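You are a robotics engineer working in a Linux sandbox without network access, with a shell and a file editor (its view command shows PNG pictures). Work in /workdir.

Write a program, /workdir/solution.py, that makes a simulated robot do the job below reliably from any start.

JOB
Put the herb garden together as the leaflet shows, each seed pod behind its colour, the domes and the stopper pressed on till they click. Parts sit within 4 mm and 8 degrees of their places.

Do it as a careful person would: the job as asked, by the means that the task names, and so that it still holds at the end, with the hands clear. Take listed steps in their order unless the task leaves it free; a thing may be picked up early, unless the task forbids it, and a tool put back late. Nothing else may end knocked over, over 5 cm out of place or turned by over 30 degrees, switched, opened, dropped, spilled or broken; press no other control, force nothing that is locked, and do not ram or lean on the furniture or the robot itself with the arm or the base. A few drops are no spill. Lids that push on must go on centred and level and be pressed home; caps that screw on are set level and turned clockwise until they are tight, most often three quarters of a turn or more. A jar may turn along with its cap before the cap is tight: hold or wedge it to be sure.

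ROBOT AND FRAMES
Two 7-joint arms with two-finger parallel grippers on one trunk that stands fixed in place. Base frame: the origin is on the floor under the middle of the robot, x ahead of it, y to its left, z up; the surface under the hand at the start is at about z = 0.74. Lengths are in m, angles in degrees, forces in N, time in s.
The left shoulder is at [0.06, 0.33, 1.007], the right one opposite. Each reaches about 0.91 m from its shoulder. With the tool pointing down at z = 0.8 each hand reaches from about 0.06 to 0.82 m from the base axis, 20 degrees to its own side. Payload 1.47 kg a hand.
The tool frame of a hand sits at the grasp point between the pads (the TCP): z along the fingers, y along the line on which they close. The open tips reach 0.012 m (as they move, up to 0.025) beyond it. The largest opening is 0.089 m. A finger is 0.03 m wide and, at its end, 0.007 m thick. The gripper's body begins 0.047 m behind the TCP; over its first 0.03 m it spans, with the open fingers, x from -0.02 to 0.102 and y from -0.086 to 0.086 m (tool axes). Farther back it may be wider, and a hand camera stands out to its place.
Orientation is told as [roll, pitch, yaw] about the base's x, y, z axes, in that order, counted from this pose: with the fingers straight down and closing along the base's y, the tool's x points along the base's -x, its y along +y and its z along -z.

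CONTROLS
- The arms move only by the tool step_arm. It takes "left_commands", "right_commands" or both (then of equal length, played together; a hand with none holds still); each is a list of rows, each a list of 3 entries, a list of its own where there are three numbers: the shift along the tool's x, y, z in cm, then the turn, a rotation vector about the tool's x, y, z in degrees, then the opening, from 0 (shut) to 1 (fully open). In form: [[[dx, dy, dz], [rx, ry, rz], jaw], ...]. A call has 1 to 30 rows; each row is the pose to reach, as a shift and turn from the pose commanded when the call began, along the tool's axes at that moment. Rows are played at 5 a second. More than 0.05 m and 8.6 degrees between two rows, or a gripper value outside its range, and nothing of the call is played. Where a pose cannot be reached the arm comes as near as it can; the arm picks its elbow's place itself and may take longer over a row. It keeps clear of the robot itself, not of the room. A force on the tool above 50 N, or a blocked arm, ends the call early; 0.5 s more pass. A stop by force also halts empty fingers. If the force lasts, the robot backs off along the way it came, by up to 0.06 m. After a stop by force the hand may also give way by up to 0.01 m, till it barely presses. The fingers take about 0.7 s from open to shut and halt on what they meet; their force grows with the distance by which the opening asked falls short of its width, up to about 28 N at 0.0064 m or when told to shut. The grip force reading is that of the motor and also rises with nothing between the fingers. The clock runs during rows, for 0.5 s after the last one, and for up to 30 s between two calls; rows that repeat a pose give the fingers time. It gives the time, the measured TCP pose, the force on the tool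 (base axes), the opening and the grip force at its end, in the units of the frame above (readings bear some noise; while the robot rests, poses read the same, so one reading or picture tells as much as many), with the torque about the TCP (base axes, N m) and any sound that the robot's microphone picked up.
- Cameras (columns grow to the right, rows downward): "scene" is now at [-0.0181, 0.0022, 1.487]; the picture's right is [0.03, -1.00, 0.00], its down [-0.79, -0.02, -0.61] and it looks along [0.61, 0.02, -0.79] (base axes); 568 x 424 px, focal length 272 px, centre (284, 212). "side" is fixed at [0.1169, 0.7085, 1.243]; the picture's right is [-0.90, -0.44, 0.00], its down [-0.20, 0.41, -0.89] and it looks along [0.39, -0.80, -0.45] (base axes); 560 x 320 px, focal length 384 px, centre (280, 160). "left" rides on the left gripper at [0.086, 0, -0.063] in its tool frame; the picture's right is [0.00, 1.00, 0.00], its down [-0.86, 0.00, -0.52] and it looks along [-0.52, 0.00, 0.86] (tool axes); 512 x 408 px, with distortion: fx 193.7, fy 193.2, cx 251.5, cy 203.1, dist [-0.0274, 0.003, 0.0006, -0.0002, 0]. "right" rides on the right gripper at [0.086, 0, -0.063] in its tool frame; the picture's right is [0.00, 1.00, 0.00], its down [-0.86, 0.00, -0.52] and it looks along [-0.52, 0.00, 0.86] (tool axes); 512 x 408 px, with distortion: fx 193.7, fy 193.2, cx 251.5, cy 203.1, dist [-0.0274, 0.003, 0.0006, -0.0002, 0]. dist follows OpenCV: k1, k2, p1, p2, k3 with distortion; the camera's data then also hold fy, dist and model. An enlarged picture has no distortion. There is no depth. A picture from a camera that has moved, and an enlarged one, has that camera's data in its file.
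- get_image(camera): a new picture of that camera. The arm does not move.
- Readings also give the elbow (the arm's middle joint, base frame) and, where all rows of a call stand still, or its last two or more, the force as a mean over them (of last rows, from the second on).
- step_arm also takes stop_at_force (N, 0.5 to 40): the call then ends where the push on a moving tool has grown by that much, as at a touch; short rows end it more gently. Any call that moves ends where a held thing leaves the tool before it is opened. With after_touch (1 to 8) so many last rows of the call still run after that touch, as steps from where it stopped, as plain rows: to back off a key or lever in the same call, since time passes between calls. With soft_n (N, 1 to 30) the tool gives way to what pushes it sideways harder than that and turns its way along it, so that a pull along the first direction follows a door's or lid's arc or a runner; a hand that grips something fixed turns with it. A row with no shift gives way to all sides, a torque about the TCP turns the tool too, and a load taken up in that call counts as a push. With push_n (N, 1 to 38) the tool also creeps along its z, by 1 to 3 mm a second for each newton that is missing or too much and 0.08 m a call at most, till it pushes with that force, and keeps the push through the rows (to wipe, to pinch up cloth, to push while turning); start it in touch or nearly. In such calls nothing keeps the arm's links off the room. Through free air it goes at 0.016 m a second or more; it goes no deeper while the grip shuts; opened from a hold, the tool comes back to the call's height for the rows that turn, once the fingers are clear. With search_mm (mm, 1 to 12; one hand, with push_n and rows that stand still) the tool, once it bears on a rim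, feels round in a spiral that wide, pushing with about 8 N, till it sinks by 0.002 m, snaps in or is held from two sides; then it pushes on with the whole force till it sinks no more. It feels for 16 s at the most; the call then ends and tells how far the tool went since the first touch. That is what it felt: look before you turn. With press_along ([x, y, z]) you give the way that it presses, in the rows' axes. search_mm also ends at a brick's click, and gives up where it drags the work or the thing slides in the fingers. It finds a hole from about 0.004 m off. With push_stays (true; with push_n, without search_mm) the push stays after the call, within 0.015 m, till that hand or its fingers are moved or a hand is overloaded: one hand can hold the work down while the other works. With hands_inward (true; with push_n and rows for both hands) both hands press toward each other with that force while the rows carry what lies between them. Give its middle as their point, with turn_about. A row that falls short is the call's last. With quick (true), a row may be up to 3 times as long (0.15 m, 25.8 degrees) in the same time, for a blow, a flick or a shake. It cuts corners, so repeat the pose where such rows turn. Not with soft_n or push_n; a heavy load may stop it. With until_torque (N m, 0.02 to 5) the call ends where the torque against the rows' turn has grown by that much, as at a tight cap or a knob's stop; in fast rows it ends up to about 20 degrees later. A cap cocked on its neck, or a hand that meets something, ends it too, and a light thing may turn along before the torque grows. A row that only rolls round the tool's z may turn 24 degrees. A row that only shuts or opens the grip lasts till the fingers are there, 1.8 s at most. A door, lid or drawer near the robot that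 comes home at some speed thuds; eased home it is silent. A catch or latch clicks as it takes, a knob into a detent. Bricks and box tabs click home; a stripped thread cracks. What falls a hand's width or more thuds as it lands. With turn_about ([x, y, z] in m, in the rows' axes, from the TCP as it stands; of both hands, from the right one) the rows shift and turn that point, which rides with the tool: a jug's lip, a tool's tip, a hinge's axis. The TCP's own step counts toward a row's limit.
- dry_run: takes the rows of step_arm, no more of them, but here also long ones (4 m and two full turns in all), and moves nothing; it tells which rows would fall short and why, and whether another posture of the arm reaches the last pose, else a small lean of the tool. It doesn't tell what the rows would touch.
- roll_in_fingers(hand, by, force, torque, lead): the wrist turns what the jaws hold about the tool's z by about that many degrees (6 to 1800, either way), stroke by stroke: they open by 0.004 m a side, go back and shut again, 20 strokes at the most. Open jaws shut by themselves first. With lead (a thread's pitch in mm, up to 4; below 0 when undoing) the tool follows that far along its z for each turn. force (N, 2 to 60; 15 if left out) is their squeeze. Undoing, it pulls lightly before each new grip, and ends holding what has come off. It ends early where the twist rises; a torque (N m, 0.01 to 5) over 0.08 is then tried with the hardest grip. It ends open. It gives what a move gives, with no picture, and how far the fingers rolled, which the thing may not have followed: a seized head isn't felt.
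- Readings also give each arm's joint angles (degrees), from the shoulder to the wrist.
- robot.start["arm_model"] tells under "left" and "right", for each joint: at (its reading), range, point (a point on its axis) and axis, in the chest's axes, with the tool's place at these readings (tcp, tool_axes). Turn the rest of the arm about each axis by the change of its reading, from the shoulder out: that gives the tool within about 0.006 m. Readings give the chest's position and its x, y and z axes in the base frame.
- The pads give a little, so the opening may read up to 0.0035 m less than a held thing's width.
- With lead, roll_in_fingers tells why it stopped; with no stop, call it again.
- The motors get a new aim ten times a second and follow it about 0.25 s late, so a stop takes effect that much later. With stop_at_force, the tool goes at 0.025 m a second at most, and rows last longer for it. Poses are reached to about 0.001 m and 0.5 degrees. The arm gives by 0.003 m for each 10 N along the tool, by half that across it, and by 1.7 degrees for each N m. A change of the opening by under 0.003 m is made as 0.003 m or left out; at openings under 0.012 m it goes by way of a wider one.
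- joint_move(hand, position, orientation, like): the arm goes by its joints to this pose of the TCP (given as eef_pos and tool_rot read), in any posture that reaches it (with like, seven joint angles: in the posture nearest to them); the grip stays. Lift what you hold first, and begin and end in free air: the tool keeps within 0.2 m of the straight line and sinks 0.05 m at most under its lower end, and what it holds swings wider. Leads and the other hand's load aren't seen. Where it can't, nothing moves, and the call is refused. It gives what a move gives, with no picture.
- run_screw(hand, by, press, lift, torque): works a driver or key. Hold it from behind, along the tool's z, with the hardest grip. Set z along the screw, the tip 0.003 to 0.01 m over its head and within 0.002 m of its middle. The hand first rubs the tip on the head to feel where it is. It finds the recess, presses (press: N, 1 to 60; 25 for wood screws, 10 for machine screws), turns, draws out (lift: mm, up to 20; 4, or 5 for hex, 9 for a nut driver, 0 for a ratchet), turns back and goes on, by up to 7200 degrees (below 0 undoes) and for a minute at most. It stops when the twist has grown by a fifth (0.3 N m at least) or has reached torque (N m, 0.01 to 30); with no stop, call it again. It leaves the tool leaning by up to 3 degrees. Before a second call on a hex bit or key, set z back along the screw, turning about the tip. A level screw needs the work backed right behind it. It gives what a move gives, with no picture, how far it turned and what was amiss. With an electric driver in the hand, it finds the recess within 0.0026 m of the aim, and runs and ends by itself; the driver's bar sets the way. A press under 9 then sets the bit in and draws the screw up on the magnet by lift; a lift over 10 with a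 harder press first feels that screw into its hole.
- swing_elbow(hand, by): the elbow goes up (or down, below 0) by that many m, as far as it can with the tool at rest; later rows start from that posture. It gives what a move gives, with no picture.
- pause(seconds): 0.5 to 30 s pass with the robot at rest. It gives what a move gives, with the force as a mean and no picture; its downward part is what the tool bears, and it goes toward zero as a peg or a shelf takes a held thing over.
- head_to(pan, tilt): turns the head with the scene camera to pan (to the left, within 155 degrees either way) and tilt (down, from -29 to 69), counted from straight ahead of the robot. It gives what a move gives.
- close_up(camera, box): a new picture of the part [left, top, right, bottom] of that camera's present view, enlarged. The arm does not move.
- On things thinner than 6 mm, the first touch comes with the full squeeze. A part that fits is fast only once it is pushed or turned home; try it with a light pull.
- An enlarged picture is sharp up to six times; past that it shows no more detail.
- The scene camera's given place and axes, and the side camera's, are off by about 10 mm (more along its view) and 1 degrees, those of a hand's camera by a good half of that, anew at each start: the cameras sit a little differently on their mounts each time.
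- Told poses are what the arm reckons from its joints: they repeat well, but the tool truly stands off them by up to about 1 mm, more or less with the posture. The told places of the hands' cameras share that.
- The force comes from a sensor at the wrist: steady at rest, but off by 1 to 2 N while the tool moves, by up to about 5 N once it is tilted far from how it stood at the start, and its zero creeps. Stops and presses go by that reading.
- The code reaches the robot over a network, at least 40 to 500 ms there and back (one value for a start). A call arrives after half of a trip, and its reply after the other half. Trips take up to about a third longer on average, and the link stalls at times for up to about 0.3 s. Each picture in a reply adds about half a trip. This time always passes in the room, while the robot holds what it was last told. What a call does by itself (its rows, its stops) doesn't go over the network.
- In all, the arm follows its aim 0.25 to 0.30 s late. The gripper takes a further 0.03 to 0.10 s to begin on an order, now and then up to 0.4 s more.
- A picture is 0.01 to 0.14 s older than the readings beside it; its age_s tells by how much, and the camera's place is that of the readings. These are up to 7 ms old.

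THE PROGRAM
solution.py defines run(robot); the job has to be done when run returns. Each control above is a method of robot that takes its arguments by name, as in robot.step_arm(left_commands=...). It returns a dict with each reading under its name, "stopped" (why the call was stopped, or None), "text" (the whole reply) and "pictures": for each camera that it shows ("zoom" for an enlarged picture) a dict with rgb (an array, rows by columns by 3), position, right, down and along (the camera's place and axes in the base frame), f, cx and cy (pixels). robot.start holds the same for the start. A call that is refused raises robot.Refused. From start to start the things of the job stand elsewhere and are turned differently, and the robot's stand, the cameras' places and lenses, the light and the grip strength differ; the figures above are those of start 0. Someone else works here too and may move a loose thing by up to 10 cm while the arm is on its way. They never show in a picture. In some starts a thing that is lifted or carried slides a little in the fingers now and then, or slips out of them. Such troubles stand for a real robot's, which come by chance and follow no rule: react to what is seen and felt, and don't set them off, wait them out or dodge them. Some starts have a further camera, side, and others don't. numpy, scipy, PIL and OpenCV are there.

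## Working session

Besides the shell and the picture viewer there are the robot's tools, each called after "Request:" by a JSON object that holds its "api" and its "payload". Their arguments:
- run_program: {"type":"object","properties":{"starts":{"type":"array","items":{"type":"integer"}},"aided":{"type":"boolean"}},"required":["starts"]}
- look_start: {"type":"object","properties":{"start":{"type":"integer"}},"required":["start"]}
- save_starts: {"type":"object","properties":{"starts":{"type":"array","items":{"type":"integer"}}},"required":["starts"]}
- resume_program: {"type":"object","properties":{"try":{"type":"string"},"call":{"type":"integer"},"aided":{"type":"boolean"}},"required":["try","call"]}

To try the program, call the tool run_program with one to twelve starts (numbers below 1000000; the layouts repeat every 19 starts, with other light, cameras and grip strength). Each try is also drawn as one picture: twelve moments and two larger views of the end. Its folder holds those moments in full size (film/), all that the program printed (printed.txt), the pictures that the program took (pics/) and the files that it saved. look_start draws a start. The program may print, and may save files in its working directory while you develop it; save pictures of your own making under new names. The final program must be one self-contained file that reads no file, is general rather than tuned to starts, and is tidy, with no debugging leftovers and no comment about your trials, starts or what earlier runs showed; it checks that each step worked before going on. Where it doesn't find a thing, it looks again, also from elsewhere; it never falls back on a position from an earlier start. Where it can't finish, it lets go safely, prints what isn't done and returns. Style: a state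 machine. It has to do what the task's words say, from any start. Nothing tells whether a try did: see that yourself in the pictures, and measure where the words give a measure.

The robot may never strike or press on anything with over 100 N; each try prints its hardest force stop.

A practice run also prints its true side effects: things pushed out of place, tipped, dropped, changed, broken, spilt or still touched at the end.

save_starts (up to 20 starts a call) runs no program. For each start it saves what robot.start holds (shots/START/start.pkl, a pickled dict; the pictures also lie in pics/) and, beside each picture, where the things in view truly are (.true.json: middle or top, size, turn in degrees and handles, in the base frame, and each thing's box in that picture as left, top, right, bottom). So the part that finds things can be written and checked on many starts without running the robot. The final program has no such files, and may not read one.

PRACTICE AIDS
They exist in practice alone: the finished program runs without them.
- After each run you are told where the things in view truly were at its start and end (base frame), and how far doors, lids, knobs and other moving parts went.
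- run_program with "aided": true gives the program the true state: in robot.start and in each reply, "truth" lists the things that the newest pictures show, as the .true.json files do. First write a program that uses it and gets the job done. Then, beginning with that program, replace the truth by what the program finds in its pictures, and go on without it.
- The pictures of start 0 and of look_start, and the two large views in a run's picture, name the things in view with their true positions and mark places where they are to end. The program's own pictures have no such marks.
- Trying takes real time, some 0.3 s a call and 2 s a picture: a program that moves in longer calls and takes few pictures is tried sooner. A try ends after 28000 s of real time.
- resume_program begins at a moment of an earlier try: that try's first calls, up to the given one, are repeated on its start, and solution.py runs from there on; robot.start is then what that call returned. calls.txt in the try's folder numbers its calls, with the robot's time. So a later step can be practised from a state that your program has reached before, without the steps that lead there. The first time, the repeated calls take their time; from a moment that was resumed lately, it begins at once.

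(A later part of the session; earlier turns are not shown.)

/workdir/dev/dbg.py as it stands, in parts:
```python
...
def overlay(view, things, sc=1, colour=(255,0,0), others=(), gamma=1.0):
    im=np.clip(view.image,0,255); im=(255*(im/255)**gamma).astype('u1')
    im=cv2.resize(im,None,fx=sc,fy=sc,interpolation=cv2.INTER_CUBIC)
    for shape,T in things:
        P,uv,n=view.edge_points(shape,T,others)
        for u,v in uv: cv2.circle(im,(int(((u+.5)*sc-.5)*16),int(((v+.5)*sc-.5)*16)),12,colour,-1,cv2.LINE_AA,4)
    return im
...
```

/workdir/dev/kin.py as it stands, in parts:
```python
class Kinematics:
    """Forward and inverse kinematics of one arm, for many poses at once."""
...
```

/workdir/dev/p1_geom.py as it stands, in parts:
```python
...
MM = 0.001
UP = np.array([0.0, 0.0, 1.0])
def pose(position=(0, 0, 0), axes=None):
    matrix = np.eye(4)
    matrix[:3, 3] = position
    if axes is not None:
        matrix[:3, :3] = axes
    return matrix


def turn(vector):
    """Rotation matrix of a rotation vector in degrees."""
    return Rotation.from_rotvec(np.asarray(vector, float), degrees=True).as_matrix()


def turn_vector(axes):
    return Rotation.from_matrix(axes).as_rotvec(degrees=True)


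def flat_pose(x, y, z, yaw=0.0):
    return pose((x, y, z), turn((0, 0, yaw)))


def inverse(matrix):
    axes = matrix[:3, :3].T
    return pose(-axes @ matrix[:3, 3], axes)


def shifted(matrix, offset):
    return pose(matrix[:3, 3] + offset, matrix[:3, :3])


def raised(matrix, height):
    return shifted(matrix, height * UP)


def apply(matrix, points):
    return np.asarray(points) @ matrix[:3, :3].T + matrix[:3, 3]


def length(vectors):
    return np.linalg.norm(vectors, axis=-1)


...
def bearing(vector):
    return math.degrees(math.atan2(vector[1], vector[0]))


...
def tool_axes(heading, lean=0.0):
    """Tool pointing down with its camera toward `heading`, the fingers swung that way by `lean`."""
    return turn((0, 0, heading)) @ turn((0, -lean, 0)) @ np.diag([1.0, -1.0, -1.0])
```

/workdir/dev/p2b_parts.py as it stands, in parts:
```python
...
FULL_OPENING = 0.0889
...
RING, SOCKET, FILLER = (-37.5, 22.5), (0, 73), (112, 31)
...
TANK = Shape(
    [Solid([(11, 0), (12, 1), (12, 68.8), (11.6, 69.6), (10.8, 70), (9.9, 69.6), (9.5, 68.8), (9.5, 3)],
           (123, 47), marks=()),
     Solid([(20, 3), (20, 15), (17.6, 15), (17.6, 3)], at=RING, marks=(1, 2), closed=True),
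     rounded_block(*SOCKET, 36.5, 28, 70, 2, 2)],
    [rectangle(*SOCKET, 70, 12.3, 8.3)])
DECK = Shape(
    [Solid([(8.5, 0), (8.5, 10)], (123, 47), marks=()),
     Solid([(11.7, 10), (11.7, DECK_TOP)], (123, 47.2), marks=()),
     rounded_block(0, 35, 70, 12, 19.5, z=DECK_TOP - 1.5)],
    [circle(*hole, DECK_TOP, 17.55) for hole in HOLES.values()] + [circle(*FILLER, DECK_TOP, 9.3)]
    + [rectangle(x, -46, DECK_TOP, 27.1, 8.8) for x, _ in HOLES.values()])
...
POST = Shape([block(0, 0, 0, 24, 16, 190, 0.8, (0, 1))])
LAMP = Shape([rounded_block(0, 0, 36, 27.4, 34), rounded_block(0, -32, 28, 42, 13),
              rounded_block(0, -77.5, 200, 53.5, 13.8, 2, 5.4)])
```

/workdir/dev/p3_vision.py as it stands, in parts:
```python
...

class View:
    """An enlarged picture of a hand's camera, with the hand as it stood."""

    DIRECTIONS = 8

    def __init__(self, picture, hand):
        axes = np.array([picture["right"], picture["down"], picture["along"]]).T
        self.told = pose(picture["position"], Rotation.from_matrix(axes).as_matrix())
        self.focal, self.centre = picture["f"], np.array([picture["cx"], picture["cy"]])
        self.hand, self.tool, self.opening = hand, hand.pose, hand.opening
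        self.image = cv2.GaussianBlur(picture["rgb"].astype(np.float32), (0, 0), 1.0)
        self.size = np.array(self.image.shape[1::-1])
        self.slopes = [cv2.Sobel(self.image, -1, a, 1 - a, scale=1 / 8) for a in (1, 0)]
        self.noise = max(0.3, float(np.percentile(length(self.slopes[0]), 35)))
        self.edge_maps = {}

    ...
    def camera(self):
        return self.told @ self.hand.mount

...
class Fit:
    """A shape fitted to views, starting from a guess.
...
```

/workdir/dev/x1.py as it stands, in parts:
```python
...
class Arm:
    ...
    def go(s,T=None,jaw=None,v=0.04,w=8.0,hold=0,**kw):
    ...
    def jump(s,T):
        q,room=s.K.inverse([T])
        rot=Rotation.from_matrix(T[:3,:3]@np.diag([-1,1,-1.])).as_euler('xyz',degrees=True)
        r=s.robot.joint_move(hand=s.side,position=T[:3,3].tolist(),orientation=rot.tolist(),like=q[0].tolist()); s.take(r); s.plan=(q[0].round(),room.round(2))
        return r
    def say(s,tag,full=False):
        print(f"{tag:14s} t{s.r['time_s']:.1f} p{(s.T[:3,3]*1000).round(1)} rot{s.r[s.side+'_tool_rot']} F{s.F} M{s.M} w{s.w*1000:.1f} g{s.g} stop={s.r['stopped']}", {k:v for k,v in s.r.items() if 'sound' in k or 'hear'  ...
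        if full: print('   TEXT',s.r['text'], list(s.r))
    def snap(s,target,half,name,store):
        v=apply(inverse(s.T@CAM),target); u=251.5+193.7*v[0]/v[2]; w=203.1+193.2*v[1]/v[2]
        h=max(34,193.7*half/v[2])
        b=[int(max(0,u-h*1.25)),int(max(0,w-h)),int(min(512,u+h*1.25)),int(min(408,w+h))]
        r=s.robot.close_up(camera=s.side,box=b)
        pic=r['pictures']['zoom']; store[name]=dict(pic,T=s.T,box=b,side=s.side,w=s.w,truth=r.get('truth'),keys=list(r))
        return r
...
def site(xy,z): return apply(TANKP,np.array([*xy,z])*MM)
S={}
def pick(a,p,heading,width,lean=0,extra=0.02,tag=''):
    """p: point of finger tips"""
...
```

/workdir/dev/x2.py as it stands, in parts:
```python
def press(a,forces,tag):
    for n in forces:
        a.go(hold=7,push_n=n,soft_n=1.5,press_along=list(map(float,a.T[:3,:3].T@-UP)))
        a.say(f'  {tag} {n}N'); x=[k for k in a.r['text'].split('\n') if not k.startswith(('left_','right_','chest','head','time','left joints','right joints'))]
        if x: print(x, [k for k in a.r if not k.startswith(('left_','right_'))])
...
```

```bash
cd /workdir/dev; cat > r6.py <<'EOF'
def run(robot):
    global TANKP
    np.set_printoptions(precision=3,suppress=True,linewidth=200)
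    R=Arm(robot,'right'); L=Arm(robot,'left')
    mm=lambda m:pose(np.array(m[:3])*MM,turn(m[3:6]))
    class H: pass
    def view(a,name):
        h=H(); h.pose,h.opening,h.mount=S[name]['T'],S[name]['w'],mm([-3.1,4.55,3.7,-0.57,-0.06,0.71]); return View(S[name],h)
    TANKP=flat_pose(.5625,-.0728,.74,-90.2)@flat_pose(.0013,.0014,0,0.2)
    PO=flat_pose(0.509,-0.484,0.752,-1)@pose((0.095,0,0),np.array([[0,0,-1],[1,0,0],[0,-1,0.]]))
    tip=apply(PO,[0,0,0.135]); tip[2]=0.744+0.0045+0.0106
    G=pick(R,tip,-1,0.024,lean=45,tag='post',extra=0.008)
    dst=TANKP@flat_pose(0,0.073,0.070,180)
    for k in (0,180):
        T=dst@flat_pose(0,0,0,k)@inverse(PO)@G
        if T[0,2]>0: break
    held=inverse(G)@PO
    R.go(raised(R.T,0.1))
    R.jump(raised(T,0.06)); R.go(raised(T,0.005),hold=2)
    for it in range(2):
        R.go(raised(T,0.005),hold=2); R.say('over'); R.snap(site(SOCKET,75),0.05,'postover',S); v=view(R,'postover')
        P=R.T@held
        fp=Fit([v],POST,P,[0.2,0.5,1,1,1,0.3],frame=R.T); print('post',fp.change,fp.quality)
        ft=Fit([v],TANK,TANKP,[2,2,0.5,0,0,0.5],frame=TANKP@flat_pose(0,0.073,0.07),others=[(DECK,raised(TANKP,0.061)),(POST,fp.pose)]); print('tank',ft.change,ft.quality)
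        cv2.imwrite(f'ov{it}.png',overlay(v,[(POST,fp.pose),(TANK,ft.pose)],2,others=[(DECK,raised(TANKP,0.061)),(POST,fp.pose)])[...,::-1])
        T=ft.pose@flat_pose(0,0.073,0.070,180+k)@inverse(fp.pose)@R.T
    R.go(raised(T,0.005),hold=2)
    R.go(raised(T,-0.07),v=0.003,stop_at_force=3); R.say('touch'); print('   dz',((R.T-T)[:3,3]*1000).round(1)); R.snap(site(SOCKET,75),0.04,'posttouch',S)
    if R.T[2,3]-T[2,3]>-0.005:
        R.go(hold=4,push_n=8,search_mm=3,press_along=list(map(float,R.T[:3,:3].T@-UP))); R.say('search');  print('   dz',((R.T-T)[:3,3]*1000).round(1))
    press(R,(4,6,8,10,14,18),'post');  print('   dz',((R.T-T)[:3,3]*1000).round(1)); r=R.snap(site(SOCKET,75),0.04,'postin',S)
    print([t for t in r['truth'] if t['name'][:4] in ('lamp','herb')])
    pickle.dump(S,open('S.pkl','wb'))
EOF
cat > dbg1.py <<'EOF'
EOF
cat p1_geom.py kin.py p2_shape.py p2b_parts.py p3_vision.py dbg.py x1.py x2.py r6.py > ../solution.py
```

```text
(no output)
```

Request:
{"api": "resume_program", "payload": {"try": "runs/011_start0", "call": 283, "aided": true}}

```text
start 0: the program ran to its end; ended at 409 s after 26 calls; force stops 0; side effects: garden post is still touched; picture: runs/013_start0/film.png
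truly, at the start (base frame, m): herb garden tank middle [0.582, -0.07, 0.775], turned -90.0 degrees; filter cartridge middle [0.623, 0.33, 0.77], turned -87.0 degrees; grow deck middle [0.519, 0.191, 0.76], turned 3.0 degrees; net basket middle [0.396, 0.317, 0.766], turned -87.0 degrees; basil seed pod middle [0.388, -0.4, 0.772], turned -91.0 degrees; net basket middle [0.472, 0.321, 0.766], turned -87.0 degrees; chive seed pod middle [0.389, -0.275, 0.772], turned -91.0 degrees; net basket middle [0.548, 0.326, 0.766], turned -87.0 degrees; thyme seed pod middle [0.388, -0.337, 0.772], turned -91.0 degrees; lamp post middle [0.509, -0.484, 0.752], turned -91.0 degrees; grow lamp middle [0.54, -0.393, 0.761], turned 179.0 degrees; sprouting dome middle [0.633, -0.275, 0.761], turned -91.0 degrees; sprouting dome middle [0.556, -0.274, 0.761], turned -91.0 degrees; sprouting dome middle [0.466, -0.273, 0.761], turned -91.0 degrees; filler stopper middle [0.457, -0.429, 0.755], turned -91.0 degrees; brown parts tray middle [0.51, -0.372, 0.747], turned -91.0 degrees
truly, at the end (base frame, m): herb garden tank middle [0.577, -0.073, 0.775], turned -90.0 degrees; grow deck middle [0.563, -0.072, 0.818], turned -90.0 degrees; net basket middle [0.554, 0.003, 0.804], turned -130.0 degrees; basil seed pod middle [0.554, 0.003, 0.814], turned -92.0 degrees; net basket middle [0.554, -0.073, 0.804], turned -126.0 degrees; chive seed pod middle [0.553, -0.073, 0.814], turned -89.0 degrees; net basket middle [0.553, -0.148, 0.804], turned -126.0 degrees; thyme seed pod middle [0.552, -0.148, 0.814], turned -89.0 degrees; lamp post middle [0.637, -0.073, 0.865], turned 90.0 degrees; grow lamp middle [0.54, -0.393, 0.761], turned 179.0 degrees; sprouting dome middle [0.553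, -0.148, 0.834], turned -87.0 degrees; sprouting dome middle [0.554, -0.073, 0.834], turned -91.0 degrees; sprouting dome middle [0.554, 0.003, 0.834], turned -92.0 degrees; filler stopper middle [0.594, -0.185, 0.817], turned -91.0 degrees; herb garden leaflet middle [0.853, -0.029, 0.873], turned -77.0 degrees; brown parts tray middle [0.51, -0.372, 0.747], turned -91.0 degrees
post at        t376.4 p[ 451.1 -483.9  776.9] rot[0.0, 45.0, 179.1] F[-0.5  0.1 -0.1] M[ 0.   -0.07 -0.01] w32.0 g0.0 stop=None {}
post shut      t378.2 p[ 451.1 -483.8  777. ] rot[0.0, 45.0, 178.6] F[-0.5 -0.1 -0.2] M[ 0.   -0.13 -0.02] w23.9 g27.6 stop=None {}
post up        t380.0 p[ 452.3 -481.8  896.3] rot[0.1, 44.8, 179.2] F[-0.6  0.  -1. ] M[ 0.   -0.07  0.  ] w23.9 g28.1 stop=None {}
over           t387.4 p[611.9 -73.4 968.6] rot[0.6, -45.0, -0.2] F[-0.5  0.  -0.6] M[-0.01 -0.05  0.  ] w23.9 g27.8 stop=None {}
post [ 0.018 -0.042  0.15   0.075 -0.13   0.015] 0.7574468961021674
tank [-0.243  1.857 -0.065 -0.     0.    -0.258] 0.925411945974583
over           t389.1 p[613.9 -73.1 967.4] rot[0.6, -44.9, -0.7] F[-0.5 -0.2 -1. ] M[ 0.02 -0.08  0.03] w23.9 g27.6 stop=None {}
post [ 0.017 -0.039  0.16   0.069 -0.261  0.004] 0.7790863339671446
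tank [-0.26   1.805  0.042  0.     0.    -0.249] 0.9295167105994457
touch          t394.8 p[613.6 -72.9 923.6] rot[0.7, -45.0, -0.9] F[-0.7  0.   0.1] M[ 0.   -0.07  0.  ] w23.9 g27.9 stop=stopped in row 18 (right hand): the force on the tool changed by as much as was asked; the commanded pose now lies on the row's line, as far along as the tool got {}
   dz [ -0.   -0.  -39.5]
  post 4N      t397.3 p[613.5 -72.9 923.6] rot[0.7, -45.0, -0.9] F[ 0.  -0.4  2.7] M[-0.02 -0.22 -0.01] w23.9 g27.9 stop=None {}
  post 6N      t399.5 p[613.5 -72.8 923.6] rot[0.6, -45.0, -0.8] F[-1.  -0.8  5.4] M[-0.06 -0.21 -0.02] w23.9 g27.1 stop=None {}
  post 8N      t401.8 p[613.3 -72.8 923.5] rot[0.6, -45.2, -0.8] F[-1.5 -1.2  8.1] M[-0.08 -0.18 -0.03] w23.9 g27.8 stop=None {}
  post 10N     t404.0 p[613.2 -73.3 923.6] rot[0.6, -45.3, -0.7] F[-2.2 -1.1 10.6] M[-0.03 -0.14 -0.01] w23.9 g27.8 stop=None {}
  post 14N     t406.3 p[612.9 -73.6 923.4] rot[0.8, -45.6, -0.9] F[-1.4 -0.9 13.5] M[ 0.   -0.22 -0.03] w23.9 g27.8 stop=None {}
  post 18N     t408.5 p[612.8 -73.6 923.2] rot[0.8, -46.1, -0.9] F[-1.  -0.3 18. ] M[-0.11 -0.29 -0.06] w23.9 g27.6 stop=None {}
   dz [ -0.8  -0.7 -39.9]
[{'name': 'herb garden tank', 'centre': [0.577, -0.073, 0.775], 'size': [0.27, 0.147, 0.07], 'yaw': -90.0, 'tilt': 0, 'foot_top_z': [0.74, 0.81]}, {'name': 'lamp post', 'centre': [0.637, -0.073, 0.865], 'size': [0.024, 0.016, 0.19], 'yaw': 90.0, 'tilt': 0, 'foot_top_z': [0.77, 0.96]}, {'name': 'herb garden leaflet', 'centre': [0.853, -0.029, 0.873], 'size': [0.42, 0.193, 0.265], 'yaw': -77.0, 'tilt': 0, 'foot_top_z': [0.74, 1.005]}]
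```

```bash
cd /workdir/dev; tail -1 ../runs/013_start0/calls.txt; cat > r7.py <<'EOF'
def run(robot):
    global TANKP
    np.set_printoptions(precision=3,suppress=True,linewidth=200)
    R=Arm(robot,'right'); L=Arm(robot,'left'); R.jaw=0
    mm=lambda m:pose(np.array(m[:3])*MM,turn(m[3:6]))
    class H: pass
    def view(a,name):
        h=H(); h.pose,h.opening,h.mount=S[name]['T'],S[name]['w'],mm([-3.1,4.55,3.7,-0.57,-0.06,0.71]); return View(S[name],h)
    TANKP=flat_pose(.5635,-.0728,.74,-90.2)
    R.go(shifted(R.T,np.array([0.002,0.001,0.0055])),v=0.002,hold=1); R.say('relax')
    R.go(jaw=0.5,hold=1); R.go(shifted(R.T,-0.05*R.T[:3,2])); R.go(raised(R.T,0.1))
    R.jump(pose((0.5,-0.3,1.05),tool_axes(-90)))
    LP=flat_pose(0.5392,-0.4385,0.744,179.1)
    R.jump(pose((0.54,-0.44,0.86),tool_axes(-91))); R.go(hold=1); R.snap(LP[:3,3],0.06,'l0',S); f=Fit([view(R,'l0')],LAMP,LP,[2,2,0.5,0,0,1]); print(f.change,f.quality); LP=f.pose
    G=pick(R,apply(LP,[0,0,0.012]),-91,0.036,tag='lamp',extra=0.014)
    held=inverse(G)@LP
    PP=TANKP@flat_pose(0,0.073,0.030)
    T=PP@flat_pose(0,0,0.190)@inverse(held)
    R.go(raised(R.T,0.15))
    R.jump(raised(T,0.05)); R.go(raised(T,0.02),hold=2)
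    for it in range(2):
        R.go(raised(T,0.02),hold=2); R.say('over'); R.snap(apply(PP,[0,0,0.195]),0.05,'over',S); v=view(R,'over')
        fl=Fit([v],LAMP,R.T@held,[1,0.5,1,0.5,2,0.3],frame=R.T); print('lamp',fl.change,fl.quality)
        fp=Fit([v],POST,PP,[2,2,0.5,0.3,0.3,0.5],frame=PP@flat_pose(0,0,0.19),others=[(LAMP,fl.pose)]); print('post',fp.change,fp.quality)
        cv2.imwrite(f'ov{it}.png',overlay(v,[(POST,fp.pose),(LAMP,fl.pose)],2,others=[(LAMP,fl.pose)])[...,::-1])
        T=fp.pose@flat_pose(0,0,0.190)@inverse(fl.pose)@R.T
    R.go(raised(T,0.005),hold=2)
    R.go(raised(T,-0.04),v=0.003,stop_at_force=3); R.say('touch'); print('   dz',((R.T-T)[:3,3]*1000).round(1)); R.snap(apply(PP,[0,0,0.195]),0.05,'touch',S)
    if R.T[2,3]-T[2,3]>-0.005:
        R.go(hold=4,push_n=8,search_mm=3,press_along=list(map(float,R.T[:3,:3].T@-UP))); R.say('search');  print('   dz',((R.T-T)[:3,3]*1000).round(1))
    press(R,(4,6,8,10,14,18),'lamp');  print('   dz',((R.T-T)[:3,3]*1000).round(1))
    R.go(shifted(R.T,np.array([0.002,0.001,0.0055])),v=0.002,hold=1); R.say('relax')
    R.go(jaw=0.7,hold=1); R.go(raised(R.T,0.07)); r=R.snap(apply(PP,[0,0,0.195]),0.1,'done',S)
    print([t for t in r['truth'] if t['name'][:4] in ('lamp','herb','grow')])
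    R.jump(pose((0.4,-0.45,1.1),tool_axes(0)))
    pickle.dump(S,open('S.pkl','wb'))
EOF
cat p1_geom.py kin.py p2_shape.py p2b_parts.py p3_vision.py dbg.py x1.py x2.py r7.py > ../solution.py
```

```text
309 408.6 s close_up
```

Request:
{"api": "resume_program", "payload": {"try": "runs/013_start0", "call": 309, "aided": true}}

```text
start 0: the program ran to its end; ended at 465 s after 38 calls; force stops 0; side effects: none; picture: runs/014_start0/film.png
truly, at the start (base frame, m): herb garden tank middle [0.582, -0.07, 0.775], turned -90.0 degrees; filter cartridge middle [0.623, 0.33, 0.77], turned -87.0 degrees; grow deck middle [0.519, 0.191, 0.76], turned 3.0 degrees; net basket middle [0.396, 0.317, 0.766], turned -87.0 degrees; basil seed pod middle [0.388, -0.4, 0.772], turned -91.0 degrees; net basket middle [0.472, 0.321, 0.766], turned -87.0 degrees; chive seed pod middle [0.389, -0.275, 0.772], turned -91.0 degrees; net basket middle [0.548, 0.326, 0.766], turned -87.0 degrees; thyme seed pod middle [0.388, -0.337, 0.772], turned -91.0 degrees; lamp post middle [0.509, -0.484, 0.752], turned -91.0 degrees; grow lamp middle [0.54, -0.393, 0.761], turned 179.0 degrees; sprouting dome middle [0.633, -0.275, 0.761], turned -91.0 degrees; sprouting dome middle [0.556, -0.274, 0.761], turned -91.0 degrees; sprouting dome middle [0.466, -0.273, 0.761], turned -91.0 degrees; filler stopper middle [0.457, -0.429, 0.755], turned -91.0 degrees; brown parts tray middle [0.51, -0.372, 0.747], turned -91.0 degrees
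truly, at the end (base frame, m): herb garden tank middle [0.577, -0.073, 0.775], turned -90.0 degrees; grow deck middle [0.564, -0.072, 0.818], turned -90.0 degrees; net basket middle [0.554, 0.003, 0.804], turned -130.0 degrees; basil seed pod middle [0.554, 0.003, 0.814], turned -92.0 degrees; net basket middle [0.554, -0.073, 0.804], turned -126.0 degrees; chive seed pod middle [0.553, -0.073, 0.814], turned -89.0 degrees; net basket middle [0.553, -0.148, 0.804], turned -126.0 degrees; thyme seed pod middle [0.552, -0.148, 0.814], turned -89.0 degrees; lamp post middle [0.636, -0.073, 0.865], turned 90.0 degrees; grow lamp middle [0.59, -0.073, 0.948], turned -90.0 degrees; sprouting dome middle [0.553, -0.148, 0.834], turned -87.0 degrees; sprouting dome middle [0.554, -0.073, 0.834], turned -91.0 degrees; sprouting dome middle [0.554, 0.003, 0.834], turned -92.0 degrees; filler stopper middle [0.594, -0.185, 0.817], turned -91.0 degrees; brown parts tray middle [0.51, -0.372, 0.747], turned -91.0 degrees; teal t-shirt middle [0.706, 0.549, 0.777], its own corners (two of the hem, then the upper outer ends) [[0.623, 0.54, 0.746], [0.693, 0.554, 0.745], [0.752, 0.452, 0.745], [0.647, 0.624, 0.745]], the middle of its top edge [0.794, 0.524, 0.746], 20% lying open
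=None {}
over           t436.7 p[ 636.3  -72.  1016.1] rot[0.4, 0.3, -179.8] F[-0.5  0.  -1.1] M[ 0.   -0.15  0.  ] w35.9 g28.6 stop=None {}
lamp [ 0.073  0.433 -0.072 -0.1   -0.049  0.161] 0.8406966054154971
post [ 0.761 -1.472  0.129  0.127  0.155  0.064] 0.7452770191891164
over           t438.3 p[ 635.1  -73.4 1016.1] rot[0.0, -0.1, -179.8] F[-0.4  0.  -1.4] M[ 0.01 -0.14 -0.01] w35.9 g27.9 stop=None {}
lamp [-0.032  0.461  0.023 -0.07   0.142  0.133] 0.832315231647717
post [ 0.415 -1.073  0.395  0.078  0.084 -0.051] 0.742521066625098
touch          t443.2 p[635.9 -72.7 969.5] rot[0.0, 0.2, 179.7] F[-0.3 -0.2 -0.1] M[-0.01 -0.14  0.  ] w35.9 g28.3 stop=stopped in row 13 (right hand): the force on the tool changed by as much as was asked; the commanded pose now lies on the row's line, as far along as the tool got {}
   dz [  0.5   0.1 -27. ]
  lamp 4N      t445.6 p[636.1 -72.6 969.5] rot[0.0, 0.3, 179.7] F[-0.7 -0.3  3.8] M[-0.08 -0.11  0.01] w35.9 g28.4 stop=None {}
  lamp 6N      t447.9 p[635.7 -72.7 969.5] rot[0.0, 0.4, 179.7] F[-0.8 -0.6  4.9] M[-0.09 -0.13  0.01] w35.9 g27.8 stop=None {}
  lamp 8N      t450.1 p[636.2 -72.7 969.5] rot[0.0, 0.4, 179.7] F[-0.8 -0.6  5.8] M[-0.12 -0.09  0.  ] w35.9 g27.6 stop=None {}
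  lamp 10N     t452.4 p[636.1 -72.7 969.5] rot[0.0, 0.6, 179.7] F[-1.  -0.6  8.2] M[-0.16 -0.1   0.  ] w35.9 g28.4 stop=None {}
  lamp 14N     t454.6 p[636.4 -72.8 969.5] rot[0.0, 0.8, 179.6] F[-1.1 -1.  13. ] M[-0.23 -0.03  0.01] w35.9 g27.7 stop=None {}
  lamp 18N     t456.9 p[636.1 -73.3 969.4] rot[-0.1, 0.8, -179.9] F[-1.4 -0.8 17.5] M[-0.2  -0.06  0.  ] w35.9 g27.3 stop=None {}
   dz [  0.7  -0.5 -27.1]
relax          t458.3 p[637.3 -72.6 969.6] rot[0.1, 0.4, -179.9] F[-1.6 -1.1 10.5] M[-0.17 -0.07 -0.02] w35.9 g27.7 stop=None {}
[{'name': 'herb garden tank', 'centre': [0.577, -0.073, 0.775], 'size': [0.27, 0.147, 0.07], 'yaw': -90.0, 'tilt': 0, 'foot_top_z': [0.74, 0.81]}, {'name': 'grow deck', 'centre': [0.564, -0.072, 0.818], 'size': [0.27, 0.118, 0.032], 'yaw': -90.0, 'tilt': 0, 'foot_top_z': [0.802, 0.834]}, {'name': 'lamp post', 'centre': [0.636, -0.073, 0.865], 'size': [0.024, 0.016, 0.19], 'yaw': 90.0, 'tilt': 1, 'foot_top_z': [0.77, 0.96]}, {'name': 'grow lamp', 'centre': [0.59, -0.073, 0.948], 'size': [0.2, 0.118, 0.034], 'yaw': -90.0, 'tilt': 2, 'foot_top_z': [0.929, 0.967]}, {'name': 'herb garden leaflet', 'centre': [0.853, -0.029, 0.873], 'size': [0.42, 0.193, 0.265], 'yaw': -77.0, 'tilt': 0, 'foot_top_z': [0.74, 1.005]}]
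```

```bash
cd /workdir
cd dev; cat > p4_hand.py <<'EOF'
# ----------------------------------------------------------------------------------------------
# The hands
# ----------------------------------------------------------------------------------------------


class Setback(Exception):
    """A step did not work out."""


class Hand:
    """One arm with its gripper and camera."""

    FLIP = np.diag([-1.0, 1.0, -1.0])

    def __init__(self, robot, side):
        self.robot, self.side, start = robot, side, robot.start
        self.arm = Kinematics(start["arm_model"][side], pose(start["chest position"], np.array(start["chest axes"]).T))
        self.read(start)
        picture = start["pictures"][side]
        self.lens = inverse(self.pose) @ camera_pose(picture)
        self.focal, self.centre = picture["f"], np.array([picture["cx"], picture["cy"]])
        self.size = np.array(picture["rgb"].shape[1::-1])
        self.mount, self.calibrated = np.eye(4), False
        self.jaw = FULL_OPENING

    def read(self, reply):
        angles = Rotation.from_euler("xyz", reply[self.side + "_tool_rot"], degrees=True)
        self.pose = pose(reply[self.side + "_eef_pos"], angles.as_matrix() @ self.FLIP)
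        self.joints = np.array(reply[self.side + "_joint angles"])
        self.force = np.array(reply[self.side + "_force"])
        self.opening = reply[self.side + "_grip_width"]
        self.stopped, self.heard = reply.get("stopped"), str(reply.get("heard", ""))

    def move(self, target=None, jaw=None, step=0.04, rest=1, **options):
        """Goes straight to a pose, in rows no longer than `step`, and rests there for some rows."""
        target = self.pose if target is None else target
        self.jaw = self.jaw if jaw is None else min(jaw, FULL_OPENING)
        way = inverse(self.pose) @ target
        shift, twist = way[:3, 3], turn_vector(way[:3, :3])
        count = max(1, math.ceil(length(shift) / step), math.ceil(length(twist) / 8))
        shares = np.minimum(np.arange(1, count + rest + 1) / count, 1)[:30]
        rows = [[(100 * share * shift).tolist(), (share * twist).tolist(), self.jaw / FULL_OPENING] for share in shares]
        self.read(self.robot.step_arm(**{self.side + "_commands": rows}, **options))
        if count > 30 and not self.stopped:
            self.move(target, None, step, rest, **options)

    def swing(self, target, joints):
        """Goes to a pose by the joints, into the posture nearest to the given one."""
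        angles = Rotation.from_matrix(target[:3, :3] @ self.FLIP).as_euler("xyz", degrees=True)
        self.read(self.robot.joint_move(hand=self.side, position=target[:3, 3].tolist(),
                                        orientation=angles.tolist(), like=joints.tolist()))

    def picture(self, box):
        reply = self.robot.close_up(camera=self.side, box=[int(round(edge)) for edge in box])
        self.read(reply)
        return View(reply["pictures"]["zoom"], self)

    def look(self, point, radius):
        """An enlarged picture of what lies round a point."""
        seen = apply(inverse(self.pose @ self.lens @ self.mount), point)
        depth = max(seen[2], 0.03)
        half = np.clip(2 * self.focal * radius / depth / self.size[1], 1 / 6, 1) * self.size / 2
        middle = np.clip(self.centre + self.focal * seen[:2] / depth, half, self.size - half)
        return self.picture([*(middle - half), *(middle + half)])


EOF
python - <<'EOF'
s=open('p3_vision.py').read()
s=s.replace('''class View:
''','''def camera_pose(picture):
    axes = np.array([picture["right"], picture["down"], picture["along"]]).T
    return pose(picture["position"], Rotation.from_matrix(axes).as_matrix())


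class View:
''',1).replace('''        axes = np.array([picture["right"], picture["down"], picture["along"]]).T
        self.told = pose(picture["position"], Rotation.from_matrix(axes).as_matrix())
''','''        self.told = camera_pose(picture)
''')
open('p3_vision.py','w').write(s)
EOF
cat > g1.py <<'EOF'
import pickle
def run(robot):
    S={}; H={s:Hand(robot,s) for s in ('left','right')}
    cu=robot.close_up
    class Rb:
        def __getattr__(s,k): return getattr(robot,k)
        def close_up(s,**kw):
            r=cu(**kw); s.last=r; return r
    rb=Rb()
    for h in H.values(): h.robot=rb
    def keep(h,name): S[name]=dict(rb.last['pictures']['zoom'],T=h.pose,w=h.opening,side=h.side)
    def jump(h,T):
        q,room=h.arm.inverse([T])
        if room[0]<0: return False
        h.swing(T,q[0]); h.move(); return True
    for s,h in H.items():
        if h.pose[2,3]<1.07: h.move(raised(h.pose,1.07-h.pose[2,3]))
    jump(H['left'],pose((0.46,0.30,1.07),tool_axes(0,13))); jump(H['right'],pose((0.46,-0.22,1.07),tool_axes(0,13)))
    for s,h in H.items():
        for k,b in enumerate([[0,0,290,232],[222,0,512,232],[0,0,512,408]]): h.picture(b); keep(h,f'ov_{s}{k}')
    S['truth']=robot.start['truth']; S['lens']={s:h.lens for s,h in H.items()}
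    S['leaf']=[t for t in rb.last['truth'] if 'leaflet' in t['name']]
    jump(H['right'],pose((0.35,-0.45,1.1),tool_axes(0)))
    h=H['left']; t=[t for t in robot.start['truth'] if t['name']=='grow deck'][0]; p=np.array(t['centre']); b=bearing(p-h.arm.shoulder)
    for i,(hd,lean,d) in enumerate([(0,25,0.30),(-90,0,0.28),(-150,0,0.28),(150,0,0.28),(90,0,0.28),(0,0,0.22)]):
        R=tool_axes(b+hd,lean); C=R@h.lens[:3,:3]; al=C@np.array([0,-math.sin(0.25),math.cos(0.25)])
        if jump(h,pose(p-d*al-R@h.lens[:3,3],R)): h.look(p,0.13); keep(h,f'deck{i}')
    for j in (0.03,0.0):
        h.move(jaw=j,rest=3); h.look(apply(h.pose,[0,0,0.01]),0.035); keep(h,f'fing{j}')
    r=robot.get_image(camera='left'); S['leaf']+=[t for t in r['truth'] if 'leaflet' in t['name']]
    pickle.dump(S,open('S.pkl','wb'))
EOF
cat p1_geom.py kin.py p2_shape.py p2b_parts.py p3_vision.py p4_hand.py g1.py > ../solution.py
```

```text
(no output)
```

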